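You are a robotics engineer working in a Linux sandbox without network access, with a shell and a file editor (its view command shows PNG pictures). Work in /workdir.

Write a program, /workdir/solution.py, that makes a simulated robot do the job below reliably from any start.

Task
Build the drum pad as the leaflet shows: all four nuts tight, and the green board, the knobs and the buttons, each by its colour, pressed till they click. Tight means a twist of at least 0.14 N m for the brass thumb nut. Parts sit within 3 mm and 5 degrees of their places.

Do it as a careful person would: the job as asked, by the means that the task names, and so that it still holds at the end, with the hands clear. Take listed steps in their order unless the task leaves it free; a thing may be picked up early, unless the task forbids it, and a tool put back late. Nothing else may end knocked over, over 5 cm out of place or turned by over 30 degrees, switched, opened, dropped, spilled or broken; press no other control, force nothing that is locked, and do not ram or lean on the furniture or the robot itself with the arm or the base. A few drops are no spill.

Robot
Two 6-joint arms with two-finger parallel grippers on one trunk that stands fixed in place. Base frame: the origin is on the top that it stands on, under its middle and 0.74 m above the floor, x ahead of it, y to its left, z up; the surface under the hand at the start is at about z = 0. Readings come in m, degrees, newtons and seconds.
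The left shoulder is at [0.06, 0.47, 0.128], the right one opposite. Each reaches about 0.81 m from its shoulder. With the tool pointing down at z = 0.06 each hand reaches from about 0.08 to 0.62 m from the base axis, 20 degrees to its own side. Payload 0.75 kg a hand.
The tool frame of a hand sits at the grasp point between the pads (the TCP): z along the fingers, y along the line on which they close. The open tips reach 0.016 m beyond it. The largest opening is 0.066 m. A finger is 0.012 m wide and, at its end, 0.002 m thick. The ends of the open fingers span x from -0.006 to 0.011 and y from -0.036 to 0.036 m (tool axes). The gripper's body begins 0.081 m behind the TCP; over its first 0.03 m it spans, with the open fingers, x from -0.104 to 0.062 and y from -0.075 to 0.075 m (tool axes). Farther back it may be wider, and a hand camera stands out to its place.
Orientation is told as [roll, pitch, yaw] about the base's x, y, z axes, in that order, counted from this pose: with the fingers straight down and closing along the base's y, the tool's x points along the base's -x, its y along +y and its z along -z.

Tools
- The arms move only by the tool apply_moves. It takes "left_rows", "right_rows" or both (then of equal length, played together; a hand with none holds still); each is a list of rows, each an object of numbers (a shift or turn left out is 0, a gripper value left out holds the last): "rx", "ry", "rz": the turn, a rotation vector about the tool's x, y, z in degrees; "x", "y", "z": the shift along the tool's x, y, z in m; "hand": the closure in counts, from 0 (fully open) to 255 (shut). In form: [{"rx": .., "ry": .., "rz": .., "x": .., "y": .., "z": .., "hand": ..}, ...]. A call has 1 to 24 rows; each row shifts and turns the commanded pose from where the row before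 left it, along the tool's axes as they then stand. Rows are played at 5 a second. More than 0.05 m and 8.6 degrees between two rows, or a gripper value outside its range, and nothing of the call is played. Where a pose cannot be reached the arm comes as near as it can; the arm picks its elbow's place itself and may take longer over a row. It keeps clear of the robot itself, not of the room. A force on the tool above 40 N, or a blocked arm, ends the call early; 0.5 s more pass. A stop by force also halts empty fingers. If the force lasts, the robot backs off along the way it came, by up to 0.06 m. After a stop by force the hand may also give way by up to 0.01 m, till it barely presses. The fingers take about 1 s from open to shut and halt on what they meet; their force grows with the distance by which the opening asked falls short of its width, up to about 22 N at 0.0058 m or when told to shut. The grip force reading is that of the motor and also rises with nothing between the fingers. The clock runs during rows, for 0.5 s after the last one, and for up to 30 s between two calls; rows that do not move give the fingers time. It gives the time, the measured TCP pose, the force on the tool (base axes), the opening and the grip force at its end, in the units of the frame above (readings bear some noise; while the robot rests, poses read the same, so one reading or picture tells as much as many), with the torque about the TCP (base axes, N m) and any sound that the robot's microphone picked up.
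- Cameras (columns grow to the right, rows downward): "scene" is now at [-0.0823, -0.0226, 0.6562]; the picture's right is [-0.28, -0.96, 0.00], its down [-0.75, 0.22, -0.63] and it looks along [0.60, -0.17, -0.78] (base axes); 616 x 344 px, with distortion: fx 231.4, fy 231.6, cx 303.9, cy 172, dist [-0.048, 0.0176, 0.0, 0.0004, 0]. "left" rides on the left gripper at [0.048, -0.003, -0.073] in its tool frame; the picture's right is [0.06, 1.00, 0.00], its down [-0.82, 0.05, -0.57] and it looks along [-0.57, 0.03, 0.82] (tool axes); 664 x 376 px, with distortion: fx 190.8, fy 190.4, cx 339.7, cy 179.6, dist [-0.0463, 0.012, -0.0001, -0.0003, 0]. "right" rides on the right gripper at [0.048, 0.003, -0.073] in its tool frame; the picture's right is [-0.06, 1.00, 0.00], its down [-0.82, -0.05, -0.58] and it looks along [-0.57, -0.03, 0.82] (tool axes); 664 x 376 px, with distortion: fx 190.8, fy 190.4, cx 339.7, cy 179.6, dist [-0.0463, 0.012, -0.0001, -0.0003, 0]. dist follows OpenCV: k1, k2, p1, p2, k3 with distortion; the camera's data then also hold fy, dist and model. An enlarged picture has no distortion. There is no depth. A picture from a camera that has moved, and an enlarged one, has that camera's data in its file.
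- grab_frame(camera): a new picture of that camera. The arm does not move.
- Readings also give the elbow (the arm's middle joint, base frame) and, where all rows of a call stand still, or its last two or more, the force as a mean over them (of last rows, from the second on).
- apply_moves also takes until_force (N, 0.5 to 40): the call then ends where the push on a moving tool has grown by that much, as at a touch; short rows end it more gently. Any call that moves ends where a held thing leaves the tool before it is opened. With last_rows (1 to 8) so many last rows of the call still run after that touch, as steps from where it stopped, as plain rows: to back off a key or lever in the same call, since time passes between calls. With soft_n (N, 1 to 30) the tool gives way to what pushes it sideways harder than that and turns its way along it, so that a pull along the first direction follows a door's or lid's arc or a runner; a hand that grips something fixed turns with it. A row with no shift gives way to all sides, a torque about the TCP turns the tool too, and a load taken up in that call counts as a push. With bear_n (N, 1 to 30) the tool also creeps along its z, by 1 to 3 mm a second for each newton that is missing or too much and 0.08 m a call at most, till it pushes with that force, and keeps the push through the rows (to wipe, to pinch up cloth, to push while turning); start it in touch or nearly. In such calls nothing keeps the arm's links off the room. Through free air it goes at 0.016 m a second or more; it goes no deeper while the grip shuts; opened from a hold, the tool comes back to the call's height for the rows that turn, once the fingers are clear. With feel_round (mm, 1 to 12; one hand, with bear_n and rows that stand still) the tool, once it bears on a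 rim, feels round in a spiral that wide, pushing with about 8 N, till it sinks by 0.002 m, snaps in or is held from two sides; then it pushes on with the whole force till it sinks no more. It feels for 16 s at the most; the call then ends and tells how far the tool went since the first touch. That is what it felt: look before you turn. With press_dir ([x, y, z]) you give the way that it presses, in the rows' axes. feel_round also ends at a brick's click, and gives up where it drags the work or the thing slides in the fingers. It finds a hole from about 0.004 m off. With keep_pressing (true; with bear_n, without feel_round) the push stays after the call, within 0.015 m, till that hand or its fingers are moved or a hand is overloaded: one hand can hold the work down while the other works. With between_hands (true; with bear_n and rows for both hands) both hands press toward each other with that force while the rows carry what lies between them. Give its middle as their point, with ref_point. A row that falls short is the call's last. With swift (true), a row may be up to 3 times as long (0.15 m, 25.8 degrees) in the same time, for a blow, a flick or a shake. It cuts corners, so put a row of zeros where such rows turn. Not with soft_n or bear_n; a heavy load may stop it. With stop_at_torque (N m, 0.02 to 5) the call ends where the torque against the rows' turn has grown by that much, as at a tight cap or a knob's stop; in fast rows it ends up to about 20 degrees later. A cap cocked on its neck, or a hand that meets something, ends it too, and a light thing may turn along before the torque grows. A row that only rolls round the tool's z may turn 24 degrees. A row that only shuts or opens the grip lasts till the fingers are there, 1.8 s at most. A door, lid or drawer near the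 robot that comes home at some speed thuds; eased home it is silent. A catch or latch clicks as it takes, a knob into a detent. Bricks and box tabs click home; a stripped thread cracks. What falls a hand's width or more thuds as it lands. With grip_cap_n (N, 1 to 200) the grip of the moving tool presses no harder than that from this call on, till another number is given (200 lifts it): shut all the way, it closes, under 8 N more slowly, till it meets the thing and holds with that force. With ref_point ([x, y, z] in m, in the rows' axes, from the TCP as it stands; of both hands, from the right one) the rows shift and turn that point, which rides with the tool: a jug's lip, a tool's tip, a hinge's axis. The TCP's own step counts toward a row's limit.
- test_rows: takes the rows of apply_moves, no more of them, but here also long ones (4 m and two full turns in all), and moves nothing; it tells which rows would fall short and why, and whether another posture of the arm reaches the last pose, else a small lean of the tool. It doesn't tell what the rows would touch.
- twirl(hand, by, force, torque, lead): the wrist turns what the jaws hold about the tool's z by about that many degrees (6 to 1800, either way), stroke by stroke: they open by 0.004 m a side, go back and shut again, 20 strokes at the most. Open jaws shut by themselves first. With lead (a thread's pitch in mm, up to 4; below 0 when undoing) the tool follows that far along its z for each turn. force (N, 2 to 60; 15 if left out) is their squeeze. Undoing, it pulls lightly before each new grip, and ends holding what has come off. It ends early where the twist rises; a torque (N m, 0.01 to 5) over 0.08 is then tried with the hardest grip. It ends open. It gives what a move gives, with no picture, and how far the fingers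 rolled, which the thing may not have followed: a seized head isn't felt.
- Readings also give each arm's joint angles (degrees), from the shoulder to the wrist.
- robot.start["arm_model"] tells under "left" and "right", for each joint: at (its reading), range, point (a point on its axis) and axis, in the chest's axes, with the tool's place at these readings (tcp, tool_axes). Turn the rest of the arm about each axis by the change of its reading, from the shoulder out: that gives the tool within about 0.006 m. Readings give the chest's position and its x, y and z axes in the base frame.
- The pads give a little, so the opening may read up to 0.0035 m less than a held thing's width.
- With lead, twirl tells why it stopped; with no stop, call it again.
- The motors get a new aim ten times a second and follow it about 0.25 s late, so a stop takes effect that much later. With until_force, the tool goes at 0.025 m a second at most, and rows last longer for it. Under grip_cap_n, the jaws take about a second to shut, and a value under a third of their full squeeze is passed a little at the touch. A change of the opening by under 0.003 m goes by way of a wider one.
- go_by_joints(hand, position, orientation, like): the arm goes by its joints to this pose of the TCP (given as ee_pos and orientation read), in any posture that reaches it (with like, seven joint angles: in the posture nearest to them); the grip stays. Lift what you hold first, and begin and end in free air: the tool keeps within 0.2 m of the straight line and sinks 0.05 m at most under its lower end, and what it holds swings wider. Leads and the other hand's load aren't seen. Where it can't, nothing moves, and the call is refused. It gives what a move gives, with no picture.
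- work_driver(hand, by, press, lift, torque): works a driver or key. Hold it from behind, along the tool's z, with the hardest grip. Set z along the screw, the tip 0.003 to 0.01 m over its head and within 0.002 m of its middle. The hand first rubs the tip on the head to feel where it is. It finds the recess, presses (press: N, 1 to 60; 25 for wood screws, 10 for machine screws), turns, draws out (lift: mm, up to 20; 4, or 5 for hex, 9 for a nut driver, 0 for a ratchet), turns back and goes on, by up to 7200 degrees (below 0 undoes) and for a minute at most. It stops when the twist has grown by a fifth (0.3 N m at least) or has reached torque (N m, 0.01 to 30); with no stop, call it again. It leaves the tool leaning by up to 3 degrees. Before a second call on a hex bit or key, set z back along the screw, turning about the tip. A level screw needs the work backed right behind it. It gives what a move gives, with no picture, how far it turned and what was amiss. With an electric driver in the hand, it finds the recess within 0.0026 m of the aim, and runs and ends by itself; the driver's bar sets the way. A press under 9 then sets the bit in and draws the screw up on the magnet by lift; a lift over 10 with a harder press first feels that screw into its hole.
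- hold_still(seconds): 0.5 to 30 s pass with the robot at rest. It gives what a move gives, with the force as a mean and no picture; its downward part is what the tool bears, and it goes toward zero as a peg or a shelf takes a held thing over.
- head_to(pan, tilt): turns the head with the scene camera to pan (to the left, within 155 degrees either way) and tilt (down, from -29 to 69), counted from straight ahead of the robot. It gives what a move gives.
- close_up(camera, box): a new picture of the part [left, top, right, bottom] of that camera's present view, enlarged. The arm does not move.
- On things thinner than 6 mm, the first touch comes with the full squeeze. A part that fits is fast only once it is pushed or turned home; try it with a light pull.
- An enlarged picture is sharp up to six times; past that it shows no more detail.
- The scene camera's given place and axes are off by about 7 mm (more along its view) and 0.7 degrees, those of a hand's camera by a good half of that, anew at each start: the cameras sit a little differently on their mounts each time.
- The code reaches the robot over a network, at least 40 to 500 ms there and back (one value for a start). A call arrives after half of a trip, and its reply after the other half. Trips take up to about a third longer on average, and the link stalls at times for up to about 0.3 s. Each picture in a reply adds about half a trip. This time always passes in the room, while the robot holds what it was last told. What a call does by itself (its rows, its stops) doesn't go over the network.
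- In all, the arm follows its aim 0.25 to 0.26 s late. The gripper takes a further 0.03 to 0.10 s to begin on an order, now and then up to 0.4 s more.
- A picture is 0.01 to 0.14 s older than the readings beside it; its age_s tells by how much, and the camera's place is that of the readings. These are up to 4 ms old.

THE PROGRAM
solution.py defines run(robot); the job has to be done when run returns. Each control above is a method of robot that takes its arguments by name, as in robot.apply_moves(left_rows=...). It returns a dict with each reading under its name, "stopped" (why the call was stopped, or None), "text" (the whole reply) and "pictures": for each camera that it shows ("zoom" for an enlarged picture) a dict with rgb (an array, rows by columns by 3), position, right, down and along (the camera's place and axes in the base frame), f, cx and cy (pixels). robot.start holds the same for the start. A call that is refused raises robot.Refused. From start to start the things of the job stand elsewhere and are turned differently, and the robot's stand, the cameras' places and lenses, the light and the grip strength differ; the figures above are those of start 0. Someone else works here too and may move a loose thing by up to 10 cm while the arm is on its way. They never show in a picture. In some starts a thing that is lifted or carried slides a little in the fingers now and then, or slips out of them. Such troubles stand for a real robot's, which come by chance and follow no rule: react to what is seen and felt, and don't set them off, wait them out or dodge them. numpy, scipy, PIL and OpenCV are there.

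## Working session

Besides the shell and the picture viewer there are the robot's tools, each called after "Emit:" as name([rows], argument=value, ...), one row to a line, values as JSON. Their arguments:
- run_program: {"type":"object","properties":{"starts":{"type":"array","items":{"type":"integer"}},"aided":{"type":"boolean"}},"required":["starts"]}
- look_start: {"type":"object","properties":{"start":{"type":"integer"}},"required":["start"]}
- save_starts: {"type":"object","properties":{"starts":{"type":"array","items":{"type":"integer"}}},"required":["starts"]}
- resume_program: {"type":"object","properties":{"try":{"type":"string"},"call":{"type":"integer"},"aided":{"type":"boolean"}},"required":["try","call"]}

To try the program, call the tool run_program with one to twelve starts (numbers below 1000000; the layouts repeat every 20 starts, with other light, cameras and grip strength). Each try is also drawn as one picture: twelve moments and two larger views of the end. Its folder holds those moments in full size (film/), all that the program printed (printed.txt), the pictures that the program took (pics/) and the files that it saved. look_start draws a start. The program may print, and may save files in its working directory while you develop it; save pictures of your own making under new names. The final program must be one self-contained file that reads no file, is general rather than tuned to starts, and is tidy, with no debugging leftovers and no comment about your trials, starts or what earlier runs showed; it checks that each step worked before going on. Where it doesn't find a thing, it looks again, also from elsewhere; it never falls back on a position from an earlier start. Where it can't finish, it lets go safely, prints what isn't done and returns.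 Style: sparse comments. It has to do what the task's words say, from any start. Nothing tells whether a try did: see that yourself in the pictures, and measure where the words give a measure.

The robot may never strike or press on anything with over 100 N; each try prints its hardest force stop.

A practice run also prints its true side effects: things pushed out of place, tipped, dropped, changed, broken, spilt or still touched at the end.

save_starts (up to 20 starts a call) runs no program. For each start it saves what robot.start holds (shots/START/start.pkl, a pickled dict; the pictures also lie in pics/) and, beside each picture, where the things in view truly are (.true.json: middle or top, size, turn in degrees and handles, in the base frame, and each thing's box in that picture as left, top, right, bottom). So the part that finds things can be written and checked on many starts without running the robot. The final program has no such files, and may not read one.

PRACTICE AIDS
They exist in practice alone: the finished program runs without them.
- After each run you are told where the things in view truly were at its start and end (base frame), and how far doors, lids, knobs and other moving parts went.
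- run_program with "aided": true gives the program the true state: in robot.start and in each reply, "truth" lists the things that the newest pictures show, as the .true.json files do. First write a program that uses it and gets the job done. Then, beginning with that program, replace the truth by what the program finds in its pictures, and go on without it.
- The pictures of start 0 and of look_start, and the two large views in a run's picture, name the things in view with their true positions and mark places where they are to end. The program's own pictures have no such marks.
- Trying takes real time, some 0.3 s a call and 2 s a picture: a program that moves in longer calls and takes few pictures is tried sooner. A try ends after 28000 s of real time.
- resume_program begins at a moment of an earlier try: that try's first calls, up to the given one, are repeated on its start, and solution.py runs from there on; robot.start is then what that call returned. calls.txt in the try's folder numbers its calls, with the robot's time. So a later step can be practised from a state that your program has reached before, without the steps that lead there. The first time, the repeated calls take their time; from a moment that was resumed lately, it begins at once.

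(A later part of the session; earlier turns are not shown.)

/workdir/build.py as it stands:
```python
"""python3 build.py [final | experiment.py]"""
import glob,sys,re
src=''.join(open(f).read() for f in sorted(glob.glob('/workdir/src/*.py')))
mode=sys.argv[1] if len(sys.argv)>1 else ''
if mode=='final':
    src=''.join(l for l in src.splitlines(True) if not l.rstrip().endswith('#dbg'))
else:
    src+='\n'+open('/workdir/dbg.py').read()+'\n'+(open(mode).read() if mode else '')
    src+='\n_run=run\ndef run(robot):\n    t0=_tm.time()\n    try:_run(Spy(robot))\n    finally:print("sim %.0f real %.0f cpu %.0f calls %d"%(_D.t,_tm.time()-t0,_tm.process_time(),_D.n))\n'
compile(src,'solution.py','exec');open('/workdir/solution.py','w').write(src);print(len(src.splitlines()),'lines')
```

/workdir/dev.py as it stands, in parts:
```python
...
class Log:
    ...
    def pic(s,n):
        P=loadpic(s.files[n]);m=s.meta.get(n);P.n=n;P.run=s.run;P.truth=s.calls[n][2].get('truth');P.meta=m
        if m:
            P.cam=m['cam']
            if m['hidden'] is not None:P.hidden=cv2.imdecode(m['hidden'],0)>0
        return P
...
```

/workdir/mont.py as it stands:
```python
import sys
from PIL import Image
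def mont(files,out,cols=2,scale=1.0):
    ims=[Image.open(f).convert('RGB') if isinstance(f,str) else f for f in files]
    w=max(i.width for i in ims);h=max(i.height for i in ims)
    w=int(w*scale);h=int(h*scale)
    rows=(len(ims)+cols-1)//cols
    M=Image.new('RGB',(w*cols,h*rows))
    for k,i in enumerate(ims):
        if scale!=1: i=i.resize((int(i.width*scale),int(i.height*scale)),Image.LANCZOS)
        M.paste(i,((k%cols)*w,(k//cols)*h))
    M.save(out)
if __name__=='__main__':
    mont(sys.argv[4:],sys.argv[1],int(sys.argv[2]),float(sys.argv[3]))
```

View /workdir/tmp/a.png

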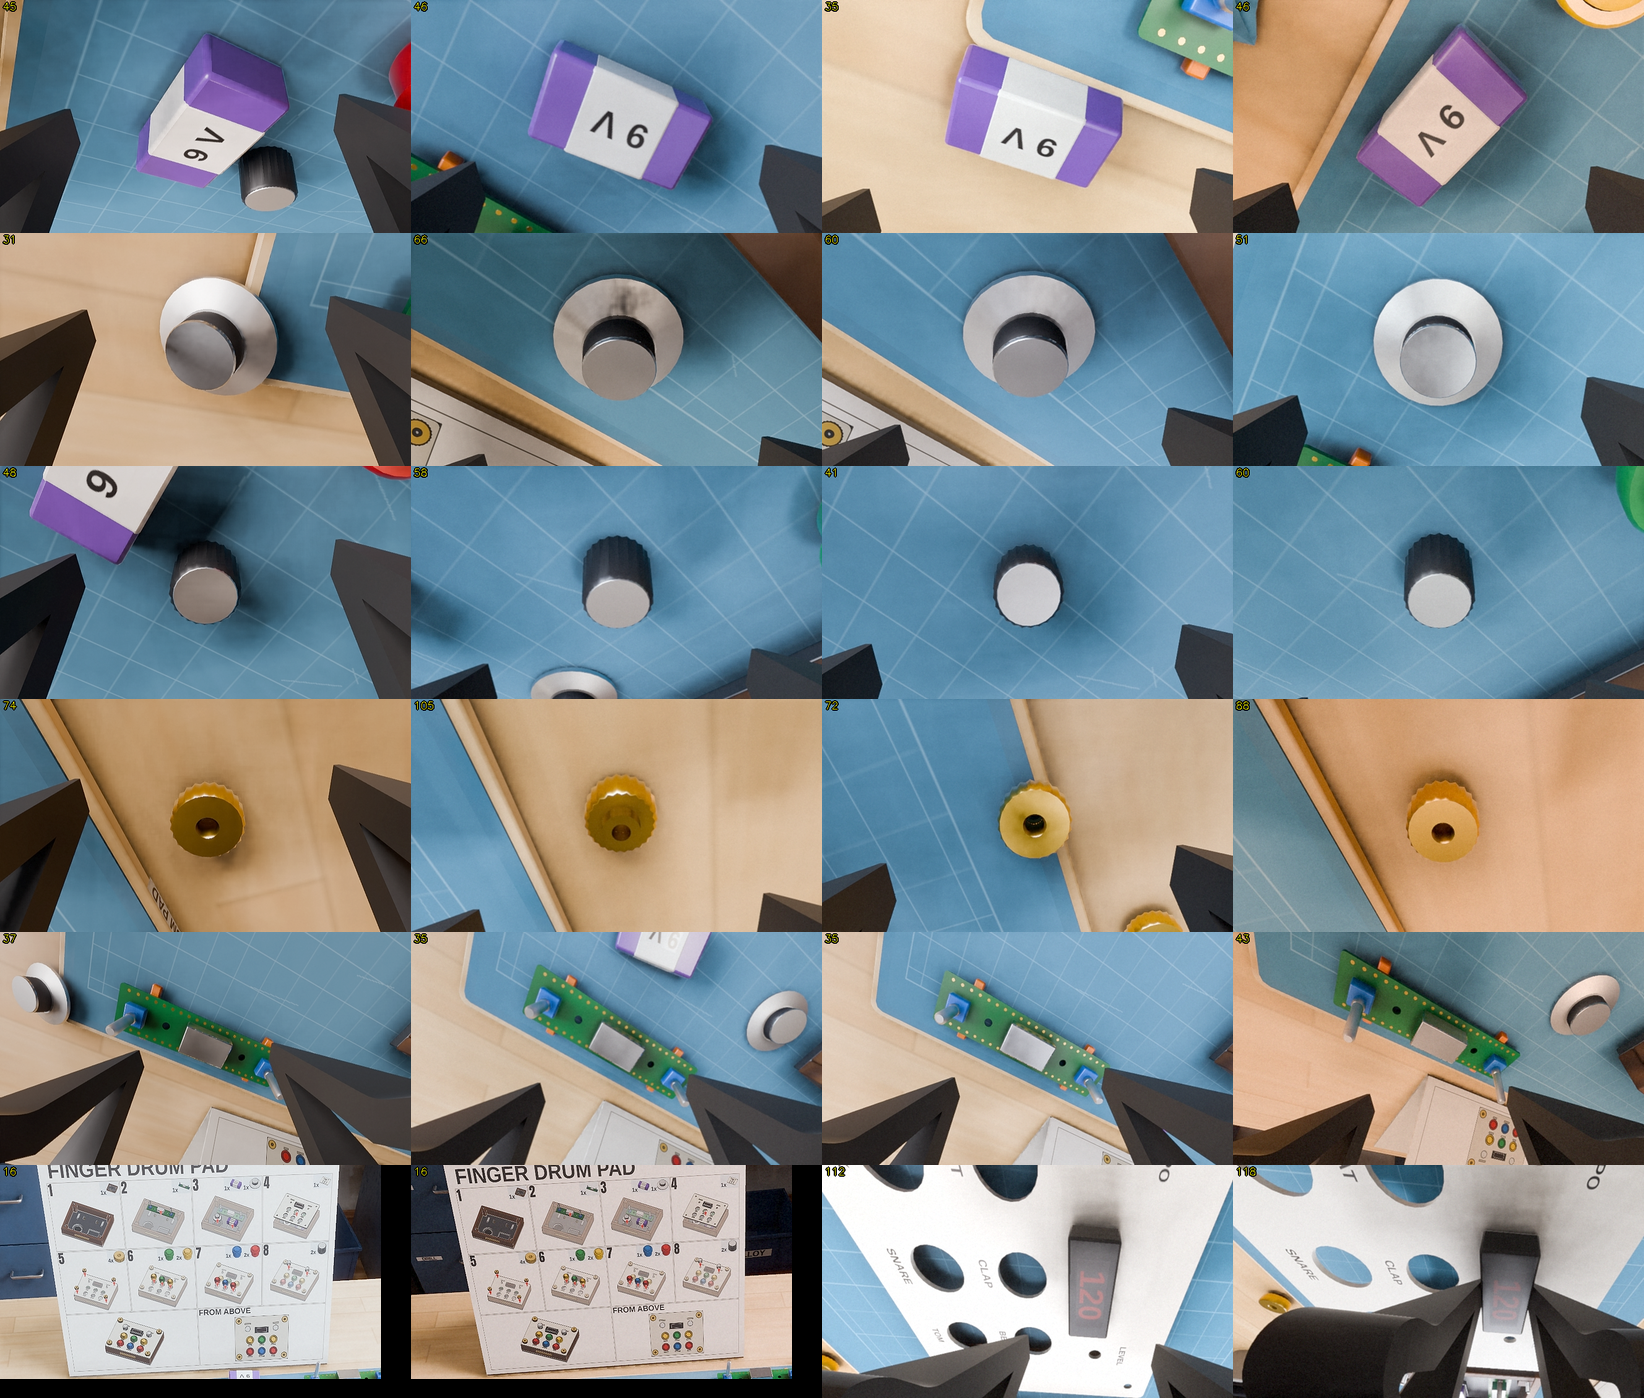

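```bash
cd /workdir && cat tmp/leaf.py | head -20; python3 - <<'E'
from dev import *
ims=[]
for r in sorted(glob.glob('runs/019_*')+glob.glob('runs/009_*')):
    L=Log(os.path.basename(r));P=L.pic(16);ims.append(Image.fromarray(P.rgb[215:310,330:450]).resize((240,190)))
mont(ims,'tmp/a.png',9,.7)
E
ls runs/002_start0/pics | head -40 | grep png | tr '\n' ' '
```

```text
import sys;sys.path.insert(0,'/workdir');sys.path.insert(0,'/workdir/tmp')
from dev import *
import model,ba
KIT=case_outside()+case_inside()+mat_shape()+plate_shape().at(place(0,232,21.3))
Ps=model.load(1)
sc=[P for P in Ps if P.cam=='scene' and P.box]
f=fit([(P,P.T) for P in sc],KIT,np.eye(4),spread(15,.7),[25,16,10,6,4,2,1.5])
V=[]
for P in Ps:
    if P.cam=='scene':P.F=inv(f.pose)@P.T;V.append(P)
for P in [p for p in Ps if p.cam!='scene'][::2]:
    g=ba.wide(P,KIT,P.T);P.F=g.pose
    if g.share>.5:V.append(P)
x=dict(x=205.,y=0.,hw=220.,h=280.,lean=15.)
def sh(x):
    a=x['lean']*DEG;up=np.array([np.sin(a),0,np.cos(a)]);n=np.array([-np.cos(a),0,np.sin(a)]);o=np.array([x['x'],x['y'],1]);e=Edges();t=np.linspace(.03,.97,40)[:,None]
    for p,q,w in((o+EY*x['hw'],o+EY*x['hw']+up*x['h'],EY),(o-EY*x['hw'],o-EY*x['hw']+up*x['h'],-EY),(o+EY*x['hw'],o-EY*x['hw'],-up),(o+EY*x['hw']+up*x['h'],o-EY*x['hw']+up*x['h'],up)):
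        e+=Edges.of((p+t*(q-p))*MM,unit(q-p),n,w,ANY,crease=True)
    return e
b=lambda x:[(P,sh(x).at(inv(P.F))) for P in V]
000_left.png 000_right.png 000_scene.png 001_zoom.png 002_zoom.png 003_zoom.png 004_zoom.png 005_zoom.png 006_zoom.png 007_zoom.png 
```

View /workdir/tmp/a.png

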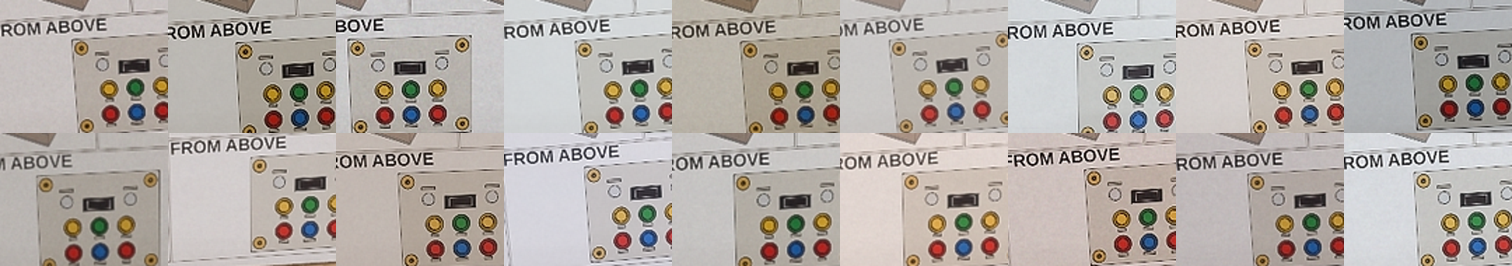

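```bash
cd /workdir; ls; ls src exp tmp runs; wc -l src/*.py exp/*.py dev.py build.py dbg.py
```

```text
__pycache__
build.py
dbg.py
dev.py
exp
mont.py
pics
runs
shots
solution.py
src
start0
tmp
exp:
e1.py
e2.py
e3.py
e4.py
restore.py

runs:
002_start0
003_start0
004_start1
004_start17
004_start18
004_start6
005_start19
005_start20
005_start21
006_start18
007_start18
008_start17
009_start12
009_start16
009_start18
009_start5
009_start6
009_start9
010_start14
010_start4
011_start14
012_start14
013_start14
014_start14
015_start14
016_start14
017_start14
018_start4
019_start40
019_start41
019_start42
019_start43
019_start44
019_start47
019_start48
019_start50
019_start51
019_start53
019_start55
019_start59

src:
a_geom.py
b_edges.py
c_kin.py
d_kit.py
e_parts.py
f_bench.py
g_arm.py
h_head.py

tmp:
D.json
__pycache__
a.png
an.py
an2.py
an3.py
an4.py
arm.pkl
b.png
ba.py
col.py
fing.py
kin.py
l.py
leaf.py
model.py
parts.py
q.py
shapes.py
slack.py
studs.py
t1.py
v.py
  196 src/a_geom.py
  212 src/b_edges.py
   57 src/c_kin.py
   61 src/d_kit.py
  121 src/e_parts.py
   61 src/f_bench.py
  331 src/g_arm.py
   56 src/h_head.py
   25 exp/e1.py
   63 exp/e2.py
   25 exp/e3.py
   10 exp/e4.py
   13 exp/restore.py
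   70 dev.py
   10 build.py
   39 dbg.py
 1350 total
```

```bash
cd /workdir; cat src/a_geom.py src/b_edges.py src/c_kin.py
```

```text
"""Builds the finger drum pad with two soft arms, guided by the hand cameras.

The arms' readings are off by millimetres and degrees, so every picture is fitted to an edge
model of the kit. That gives the hand's true pose, and it trains a model of the arm's error.
Poses are 4 x 4 matrices in the kit's frame: the origin is on the bench under the case's
middle, x points to the case's back, y to its left.
"""
import cv2
import numpy as np
from scipy import ndimage
from scipy.spatial.transform import Rotation

cv2.setNumThreads(1)
MM = 1e-3
DEG = np.pi / 180
EX, EY, EZ = np.eye(3)
DOWN = np.diag([-1.0, 1.0, -1.0])


# ---------------------------------------------------------------- geometry

def unit(v):
    v = np.asarray(v, float)
    return v / np.maximum(np.linalg.norm(v, axis=-1, keepdims=True), 1e-12)


def norm(v):
    return float(np.linalg.norm(v))


def rot(v):
    return cv2.Rodrigues(np.asarray(v, float))[0]


def rotvec(R):
    s = 0.5 * np.array([R[2, 1] - R[1, 2], R[0, 2] - R[2, 0], R[1, 0] - R[0, 1]])
    c, n = 0.5 * (np.trace(R) - 1), norm(s)
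    if c < -0.99:
        return Rotation.from_matrix(R).as_rotvec()
    return s if n < 1e-9 else s * np.arctan2(n, c) / n


def frame(R=None, p=(0, 0, 0)):
    T = np.eye(4)
    if R is not None:
        T[:3, :3] = R
    T[:3, 3] = p
    return T


def inv(T):
    return frame(T[:3, :3].T, -T[:3, :3].T @ T[:3, 3])


def apply(T, X):
    return np.asarray(X, float) @ T[:3, :3].T + T[:3, 3]


def shifted(T, d):
    return frame(T[:3, :3], T[:3, 3] + d)


def nudged(T, d):
    """T shifted by d[:3] and turned about its own origin by d[3:], both in the outer axes."""
    return frame(rot(d[3:]) @ T[:3, :3], T[:3, 3] + d[:3])


def offset(A, B):
    """The d for which nudged(B, d) is A."""
    return np.r_[A[:3, 3] - B[:3, 3], rotvec(A[:3, :3] @ B[:3, :3].T)]


def square(R):
    U, _, V = np.linalg.svd(np.asarray(R, float))
    return U @ V


def angle_between(a, b):
    return float(np.arccos(np.clip(unit(a) @ unit(b), -1, 1)))


def aligning(a, b):
    """The least rotation that takes direction a to b."""
    axis = np.cross(unit(a), unit(b))
    if norm(axis) < 1e-6:
        axis = np.cross(a, EX if abs(unit(a)[0]) < 0.9 else EY)
    return rot(unit(axis) * angle_between(a, b))


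def heading(a):
    return np.array([np.cos(a), np.sin(a), 0.0])


def pointing_down(yaw):
    return rot(EZ * yaw) @ DOWN


def wrap(a, period=2 * np.pi):
    return (a + period / 2) % period - period / 2


def spread(shift, turn):
    """Information matrix of a pose known to so many mm and degrees (numbers or triples)."""
    s = np.r_[np.broadcast_to(shift, 3) * MM, np.broadcast_to(turn, 3) * DEG]
    return np.diag(1 / s ** 2)


# ---------------------------------------------------------------- pictures

class Picture:
    """One picture with its lens. told is the camera's pose as the robot reads it, cam the true one."""

    def __init__(self, data):
        self.rgb = np.ascontiguousarray(data["rgb"], np.uint8)
        self.h, self.w = self.rgb.shape[:2]
        self.f = np.array([data["f"], data.get("fy", data["f"])], float)
        self.c = np.array([data["cx"], data["cy"]], float)
        self.dist = np.array(data.get("dist", np.zeros(5)), float)
        self.told = frame(square(np.array([data["right"], data["down"], data["along"]]).T), data["position"])
        self.cam, self.hidden, self.sure = self.told, None, False
        self._lab = None

    @property
    def lab(self):
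        if self._lab is None:
            lab = cv2.cvtColor(self.rgb.astype(np.float32) / 255, cv2.COLOR_RGB2Lab)
            self._lab = cv2.GaussianBlur(lab, (0, 0), 0.7)
        return self._lab

    def bend(self, n):
        k1, k2, p1, p2, k3 = self.dist
        x, y = n[..., 0], n[..., 1]
        r2 = np.minimum(x * x + y * y, 6.0)
        g = 1 + r2 * (k1 + r2 * (k2 + r2 * k3))
        return np.stack([x * g + 2 * p1 * x * y + p2 * (r2 + 2 * x * x),
                         y * g + p1 * (r2 + 2 * y * y) + 2 * p2 * x * y], -1)

    def project(self, X):
        """Pixels of points given in the camera's frame."""
        n = X[..., :2] / np.maximum(X[..., 2:], 1e-3)
        return (self.bend(n) if self.dist.any() else n) * self.f + self.c

    def rays(self, uv):
        goal = (np.asarray(uv, float) - self.c) / self.f
        n = goal.copy()
        for _ in range(12 if self.dist.any() else 0):
            n += goal - self.bend(n)
        return np.concatenate([n, np.ones_like(n[..., :1])], -1)

    def pixels(self, X):
        return self.project(apply(inv(self.cam), X))

    def on_level(self, uv, z):
        d = self.rays(uv) @ self.cam[:3, :3].T
        return self.cam[:3, 3] + d * (z - self.cam[2, 3]) / np.minimum(d[..., 2:], -1e-3)

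    def box_round(self, centre, radius):
        """The part of the picture to enlarge for a ball given in the camera's frame."""
        uv = self.project(centre + radius * np.vstack([np.eye(3), -np.eye(3)]))
        size = np.array([self.w, self.h])
        span = size * np.clip((np.ptp(uv, axis=0) / size).max(), 1 / 6, 0.8)
        corner = np.clip(self.project(centre) - span / 2, 0, size - span)
        return [int(v) for v in np.r_[corner, corner + span]]

    def patch(self, centre, radius, grain):
        """A picture that looks straight at a ball, with pixels of the size grain there."""
        X = apply(inv(self.cam), centre)
        R, n, f = aligning(EZ, X), int(radius / grain), norm(X) / grain
        v, u = np.mgrid[-n:n + 1, -n:n + 1]
        uv = self.project(np.dstack([u, v, np.full(u.shape, f)]) @ R.T)
        shrink = norm(uv[n, n + 1] - uv[n, n])
        rgb = cv2.GaussianBlur(self.rgb, (0, 0), 0.35 * min(shrink, 12)) if shrink > 1.3 else self.rgb
        right, down, along = (self.cam[:3, :3] @ R).T
        pic = Picture(dict(rgb=sample(rgb, uv), f=f, cx=n, cy=n, right=right, down=down, along=along, position=self.cam[:3, 3]))
        pic.hidden = ~self.shows(uv)
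        return pic

    def sees(self, X, margin=2):
        X = apply(inv(self.cam), X)
        return (np.abs(X[..., :2]).max(-1) < 2.3 * X[..., 2]) & self.shows(self.project(X), margin)

    def shows(self, uv, margin=2):
        u, v = uv[..., 0], uv[..., 1]
        ok = (u >= margin) & (v >= margin) & (u < self.w - 1 - margin) & (v < self.h - 1 - margin)
        if self.hidden is not None:
            ok &= ~self.hidden[np.clip(v + 0.5, 0, self.h - 1).astype(int), np.clip(u + 0.5, 0, self.w - 1).astype(int)]
        return ok


def sample(image, uv):
    """Bilinear samples of an image at an array of pixel places."""
    flat = np.clip(uv.reshape(-1, 2), -9, 9999).astype(np.float32)
    n = len(flat)
    grid = np.resize(flat, (n // 4096 + 1, min(n, 4096), 2))
    out = cv2.remap(image, grid, None, cv2.INTER_LINEAR, borderMode=cv2.BORDER_REPLICATE)
    return out.reshape((-1,) + image.shape[2:])[:n].reshape(uv.shape[:-1] + image.shape[2:])


# ---------------------------------------------------------------- fitting edge models

ANY = (0, 0, 0)
LIGHTER, DARKER = (1, 0, 0), (-1, 0, 0)


class Edges:
    """Points on a body's edges, each between a flat face and a wall.

    tone is the way that the colour (in Lab) differs inside the body's outline from outside.
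    A crease is used whenever its face shows, any other point only where it forms the outline.
    """

    def __init__(self, table=None, blocks=()):
        self.table = np.zeros((0, 17)) if table is None else table
        self.blocks = list(blocks)

    def __add__(self, other):
        return Edges(np.vstack([self.table, other.table]), self.blocks + other.blocks)

    @staticmethod
    def of(points, tangent, face, wall, tone, crease=False, weight=1.0):
        n = len(points)
        columns = [np.broadcast_to(np.asarray(c, float), (n, 3)) for c in (points, tangent, face, wall, unit(tone))]
        return Edges(np.hstack(columns + [np.tile([float(crease), weight], (n, 1))]))

    def at(self, T):
        table = self.table.copy()
        table[:, :3] = apply(T, table[:, :3])
        for k in (3, 6, 9):
            table[:, k:k + 3] = table[:, k:k + 3] @ T[:3, :3].T
        return Edges(table, [(T @ B, half) for B, half in self.blocks])

    def plain(self):
        """The same edges, with no hue asked of them."""
        table = self.table.copy()
        table[table[:, 13:15].any(1), 12:15] = 0
        return Edges(table, self.blocks)

    def seen_from(self, eye):
        """Rows of place, tangent, inward direction, tone and weight for the points in sight."""
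        t = self.table
        view = unit(eye - t[:, :3])
        face, wall = (view * t[:, 6:9]).sum(1), (view * t[:, 9:12]).sum(1)
        keep = ((face > 0.05) & ((wall < 0.03) | (t[:, 15] > 0))) | ((face < 0.03) & (wall > 0.03))
        inward = -np.where((face > 0.05)[:, None], t[:, 9:12], t[:, 6:9] + t[:, 9:12])
        rows = np.hstack([t[:, :6], inward, t[:, 12:15], t[:, 16:]])[keep]
        return rows[~behind(self.blocks, rows[:, :3], eye)]


def behind(blocks, X, eye):
    """Which points have one of the boxes or drums between them and the eye."""
    hit = np.zeros(len(X), bool)
    for B, half in blocks:
        a = (X - B[:3, 3]) @ B[:3, :3]
        d = (eye - B[:3, 3]) @ B[:3, :3] - a + 1e-9
        if len(half) == 3:
            t0, t1 = (-half - a) / d, (half - a) / d
        else:
            dd = (d[:, :2] ** 2).sum(1)
            nearest = -(a[:, :2] * d[:, :2]).sum(1) / dd
            chord = np.sqrt(np.maximum(nearest ** 2 - ((a[:, :2] ** 2).sum(1) - half[0] ** 2) / dd, 0))
            t0 = np.stack([nearest - chord, (-half[1] - a[:, 2]) / d[:, 2]], 1)
            t1 = np.stack([nearest + chord, (half[1] - a[:, 2]) / d[:, 2]], 1)
        hit |= np.minimum(np.maximum(t0, t1).min(1), 1) > np.maximum(np.minimum(t0, t1).max(1), 0)
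    return hit


def block(x, y, half, z0, z1):
    """A box, or with one half size a drum, that hides what is behind it. The builders take mm."""
    return Edges(blocks=[(frame(None, np.array([x, y, (z0 + z1) / 2]) * MM),
                          (np.r_[half, (z1 - z0) / 2] - 0.15) * MM)])


def line(a, b, face, wall, tone, step=3.0, trim=1.5, **kind):
    a, b = np.array(a, float), np.array(b, float)
    along = unit(b - a)
    points = np.linspace(a + trim * along, b - trim * along, max(2, round(norm(b - a) / step)))
    return Edges.of(points * MM, along, face, wall, tone, **kind)


def oblong(x, y, hx, hy, z, tone, up=1, out=1, **kind):
    edges = Edges()
    for s in (1, -1):
        edges += line((x + s * hx, y - hy, z), (x + s * hx, y + hy, z), up * EZ, out * s * EX, tone, **kind)
        edges += line((x - hx, y + s * hy, z), (x + hx, y + s * hy, z), up * EZ, out * s * EY, tone, **kind)
    return edges


def cuboid(x, y, hx, hy, z0, z1, tone):
    edges = oblong(x, y, hx, hy, z1, tone, crease=True) + oblong(x, y, hx, hy, z0, tone, up=-1)
    for s in (1, -1):
        for t in (1, -1):
            edges += line((x + s * hx, y + t * hy, z0), (x + s * hx, y + t * hy, z1), s * EX, t * EY, tone)
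    return edges + block(x, y, (hx, hy), z0, z1)


def ring(x, y, r, z, tone, up=1, out=1, n=28, **kind):
    a = np.arange(n) * 2 * np.pi / n
    radial = np.stack([np.cos(a), np.sin(a), 0 * a], 1)
    return Edges.of((radial * r + [x, y, z]) * MM, np.cross(EZ, radial), up * EZ, out * radial, tone, **kind)


def flank(x, y, r0, z0, r1, z1, tone, levels=4, n=48, **kind):
    """The sides of a drum or cone; only those on the outline are ever used."""
    a = np.repeat(np.arange(n) * 2 * np.pi / n, levels)
    t = np.tile((np.arange(levels) + 0.7) / (levels + 0.4), n)[:, None]
    before, radial, after = (np.stack([np.cos(a + d), np.sin(a + d), 0 * a], 1) for d in (-np.pi / n, 0, np.pi / n))
    points = radial * (r0 + t * (r1 - r0)) + EZ * (z0 + t * (z1 - z0)) + [x, y, 0]
    faces = [unit(side * (z1 - z0) + EZ * (r0 - r1)) for side in (before, after)]
    return Edges.of(points * MM, unit(radial * (r1 - r0) + EZ * (z1 - z0)), *faces, tone, **kind)


def traced(pic, shape, T):
    """A shape at pose T in the camera's frame: its points, their pixels and inward normals, tones, weights."""
    rows = shape.seen_from(inv(T)[:3, 3])
    X = apply(T, rows[:, :3])
    uv = pic.project(X)
    keep = (X[:, 2] > 0.02) & (np.abs(X[:, :2]).max(1) < 2.3 * X[:, 2]) & pic.shows(uv)
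    rows, X, uv = rows[keep], X[keep], uv[keep]
    slope = np.stack([(pic.project(X + 1e-5 * e) - uv) / 1e-5 for e in np.eye(3)], -1)
    along = unit(np.einsum("nij,nj->ni", slope, rows[:, 3:6] @ T[:3, :3].T))
    normal = along[:, ::-1] * [1, -1]
    inward = np.einsum("nij,nj->ni", slope, rows[:, 6:9] @ T[:3, :3].T)
    normal *= np.where((normal * inward).sum(1) < 0, -1, 1)[:, None]
    return X, uv, normal, np.einsum("ni,nij->nj", normal, slope), rows[:, 9:12], rows[:, 12]


def edge_strength(pic, uv, normal, tone, steps, blur=1.0):
    """The colour step across each point's edge, at the given distances along its normal."""
    along = normal[:, ::-1] * [1, -1]
    at = uv[:, None] + normal[:, None] * steps[None, :, None]
    side = np.array([-1.0, 0, 1.0])[:, None, None, None] * blur * along[None, :, None]
    half = blur * normal[None, :, None]
    step = (sample(pic.lab, at + side + half) - sample(pic.lab, at + side - half)).mean(0)
    signed = np.einsum("nsc,nc->ns", step, tone)
    strength = np.where(tone.any(1)[:, None], signed, np.linalg.norm(step, axis=2))
    return np.maximum(strength, 0) * pic.shows(at, 1)


def nearest_edges(pic, uv, normal, tone, reach):
    """For each point the distance to the picture's best edge near it, and how distinct that is."""
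    pitch = max(0.5, reach / 10)
    steps = np.arange(-np.ceil(reach / pitch) - 1, np.ceil(reach / pitch) + 2) * pitch
    g = edge_strength(pic, uv, normal, tone, steps, max(1.0, pitch * 0.7))
    mid = g[:, 1:-1]
    peak = (mid >= g[:, :-2]) & (mid > g[:, 2:]) & (mid > 1.5)
    merit = peak * np.sqrt(mid) * np.exp(-0.5 * (steps[1:-1] / (0.8 * reach)) ** 2)
    k, i = merit.argmax(1) + 1, np.arange(len(uv))
    a, b, c = g[i, k - 1], g[i, k], g[i, k + 1]
    distance = steps[k] + pitch * np.clip(0.5 * (a - c) / np.minimum(a - 2 * b + c, -1e-6), -0.5, 0.5)
    return distance, (merit.max(1) > 0) * np.clip((b - 1.0) / 6.0, 0, 1)


class Fit:
    """A fitted pose, its information matrix, the share of the model's edges found, and their count."""

    def __init__(self, pose, info, share, count):
        self.pose, self.info, self.share, self.count = pose, info, share, count


def fit(views, shape, pose, prior, reaches, moving_camera=False, guess=None):
    """Fits a shape's pose in views, pairs of a picture and its camera's pose.

    With moving_camera the shape stands still, and pose is that of the tool that carries the cameras.
    prior is the information matrix of the given pose, guess another pose to begin from.
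    """
    T = pose if guess is None else guess
    info, share, count = np.zeros((6, 6)), 0.0, 0.0
    for reach in reaches:
        J, r, w, weight, near = [], [], [], [], []
        for pic, cam in views:
            world = T @ cam if moving_camera else cam
            X, uv, normal, slope, tone, wt = traced(pic, shape, inv(world) if moving_camera else inv(cam) @ T)
            if len(X) == 0:
                continue
            scale = max(1.5, reach * pic.f[0] / views[0][0].f[0])
            distance, clear = nearest_edges(pic, uv, normal, tone, scale)
            g = slope @ world[:3, :3].T * (-1 if moving_camera else 1)
            J.append(np.hstack([g, np.cross(apply(world, X) - T[:3, 3], g)]))
            r.append(distance), w.append(clear * wt), weight.append(wt), near.append(np.full(len(X), scale))
        if sum(map(len, r)) < 6:
            return Fit(T, np.zeros((6, 6)), 0.0, 0.0)
        J, r, w, weight, near = map(np.concatenate, (J, r, w, weight, near))
        d, away = np.zeros(6), offset(T, pose)
        for narrow in (1.0, 0.6, 0.4, 0.35):
            k = w / (1 + ((r - J @ d) / (narrow * near)) ** 2) ** 2 / (0.6 * near) ** 2
            info = J.T @ (J * k[:, None])
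            d = np.linalg.solve(info + prior, J.T @ (k * r) - prior @ away)
        T = nudged(T, d)
        count = float((w * np.exp(-0.5 * ((r - J @ d) / (0.5 * near)) ** 2)).sum())
        share = count / weight.sum()
    return Fit(T, info, share, count)


def likely_views(pic, shape, cams, count):
    """Of many camera poses close to the first, the indices of those that best explain the blurred picture."""
    X, _, normal, _, tone, _ = traced(pic, shape, inv(cams[0]))
    if len(X) < 10:
        return [0]
    some = slice(None, None, len(X) // 220 + 1)
    X, normal, tone = apply(cams[0], X[some]), normal[some], tone[some]
    soft = cv2.GaussianBlur(pic.lab, (0, 0), 3.0)
    slopes = [cv2.Sobel(soft, cv2.CV_32F, *d) / 8 for d in ((1, 0), (0, 1))]
    scores = []
    for batch in np.array_split(np.array(cams), len(cams) // 300 + 1):
        uv = pic.project((X[None] - batch[:, None, :3, 3]) @ batch[:, :3, :3])
        step = sum(sample(s, uv) * normal[None, :, k, None] for k, s in enumerate(slopes))
        scores.append((np.tanh((step * tone).sum(2) / 1.2) * pic.shows(uv)).sum(1))
    return list(np.argsort(-np.concatenate(scores))[:count])


# ---------------------------------------------------------------- an arm's kinematics

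def turn_z(a):
    c, s = np.cos(a), np.sin(a)
    return np.array([[c, -s, 0], [s, c, 0], [0, 0, 1]])


def turn_y(a):
    c, s = np.cos(a), np.sin(a)
    return np.array([[c, 0, s], [0, 1, 0], [-s, 0, c]])


class Linkage:
    """Angles are waist, shoulder from upright, elbow from straight, forearm roll, wrist pitch, tool roll."""

    LOW = np.array([-170, -80, 9, -100, -95, -168]) * DEG
    HIGH = np.array([170, 78, 155, 100, 123, 168]) * DEG

    def __init__(self, start, side):
        model = start["arm_model"][side]
        chest = frame(np.array(start["chest axes"]).T, start["chest position"])
        points = apply(chest, model["point"])
        self.shoulder, elbow, wrist = points[1], points[3], points[5]
        self.upper, self.fore = norm(elbow - self.shoulder), norm(wrist - elbow)
        self.first_pose = chest @ frame(square(np.array(model["tool_axes"]).T), model["tcp"])
        self.hand = EZ * norm(self.first_pose[:3, 3] - wrist)

    def chain(self, q):
        R1 = turn_z(q[0])
        elbow = self.shoulder + self.upper * (R1 @ turn_y(q[1]))[:, 2]
        R3 = R1 @ turn_y(q[1] + q[2])
        wrist = elbow + self.fore * R3[:, 2]
        R4 = R3 @ turn_z(q[3])
        R = R4 @ turn_y(q[4]) @ turn_z(q[5])
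        axes = np.array([EZ, R1[:, 1], R1[:, 1], R3[:, 2], R4[:, 1], R[:, 2]])
        return frame(R, wrist + R @ self.hand), axes, np.array([self.shoulder, self.shoulder, elbow, wrist, wrist, wrist])

    def pose(self, q):
        return self.chain(q)[0]

    def jacobian(self, q, point=(0, 0, 0)):
        T, axes, origins = self.chain(q)
        return np.vstack([np.cross(axes, apply(T, point) - origins).T, axes.T])

    def angles(self, T):
        """The elbow-up angles for a tool pose; out of reach the elbow's is zero."""
        w = apply(T, -self.hand) - self.shoulder
        a, b = self.upper, self.fore
        q3 = np.arccos(np.clip((w @ w - a * a - b * b) / (2 * a * b), -1, 1))
        q2 = np.arctan2(np.hypot(w[0], w[1]), w[2]) - np.arctan2(b * np.sin(q3), a + b * np.cos(q3))
        q1 = np.arctan2(w[1], w[0])
        M = (turn_z(q1) @ turn_y(q2 + q3)).T @ T[:3, :3]
        q4 = wrap(np.arctan2(M[1, 2], M[0, 2]), np.pi)
        M = turn_z(q4).T @ M
        return np.array([q1, q2, q3, q4, np.arctan2(M[0, 2], M[2, 2]), np.arctan2(M[1, 0], M[1, 1])])
```

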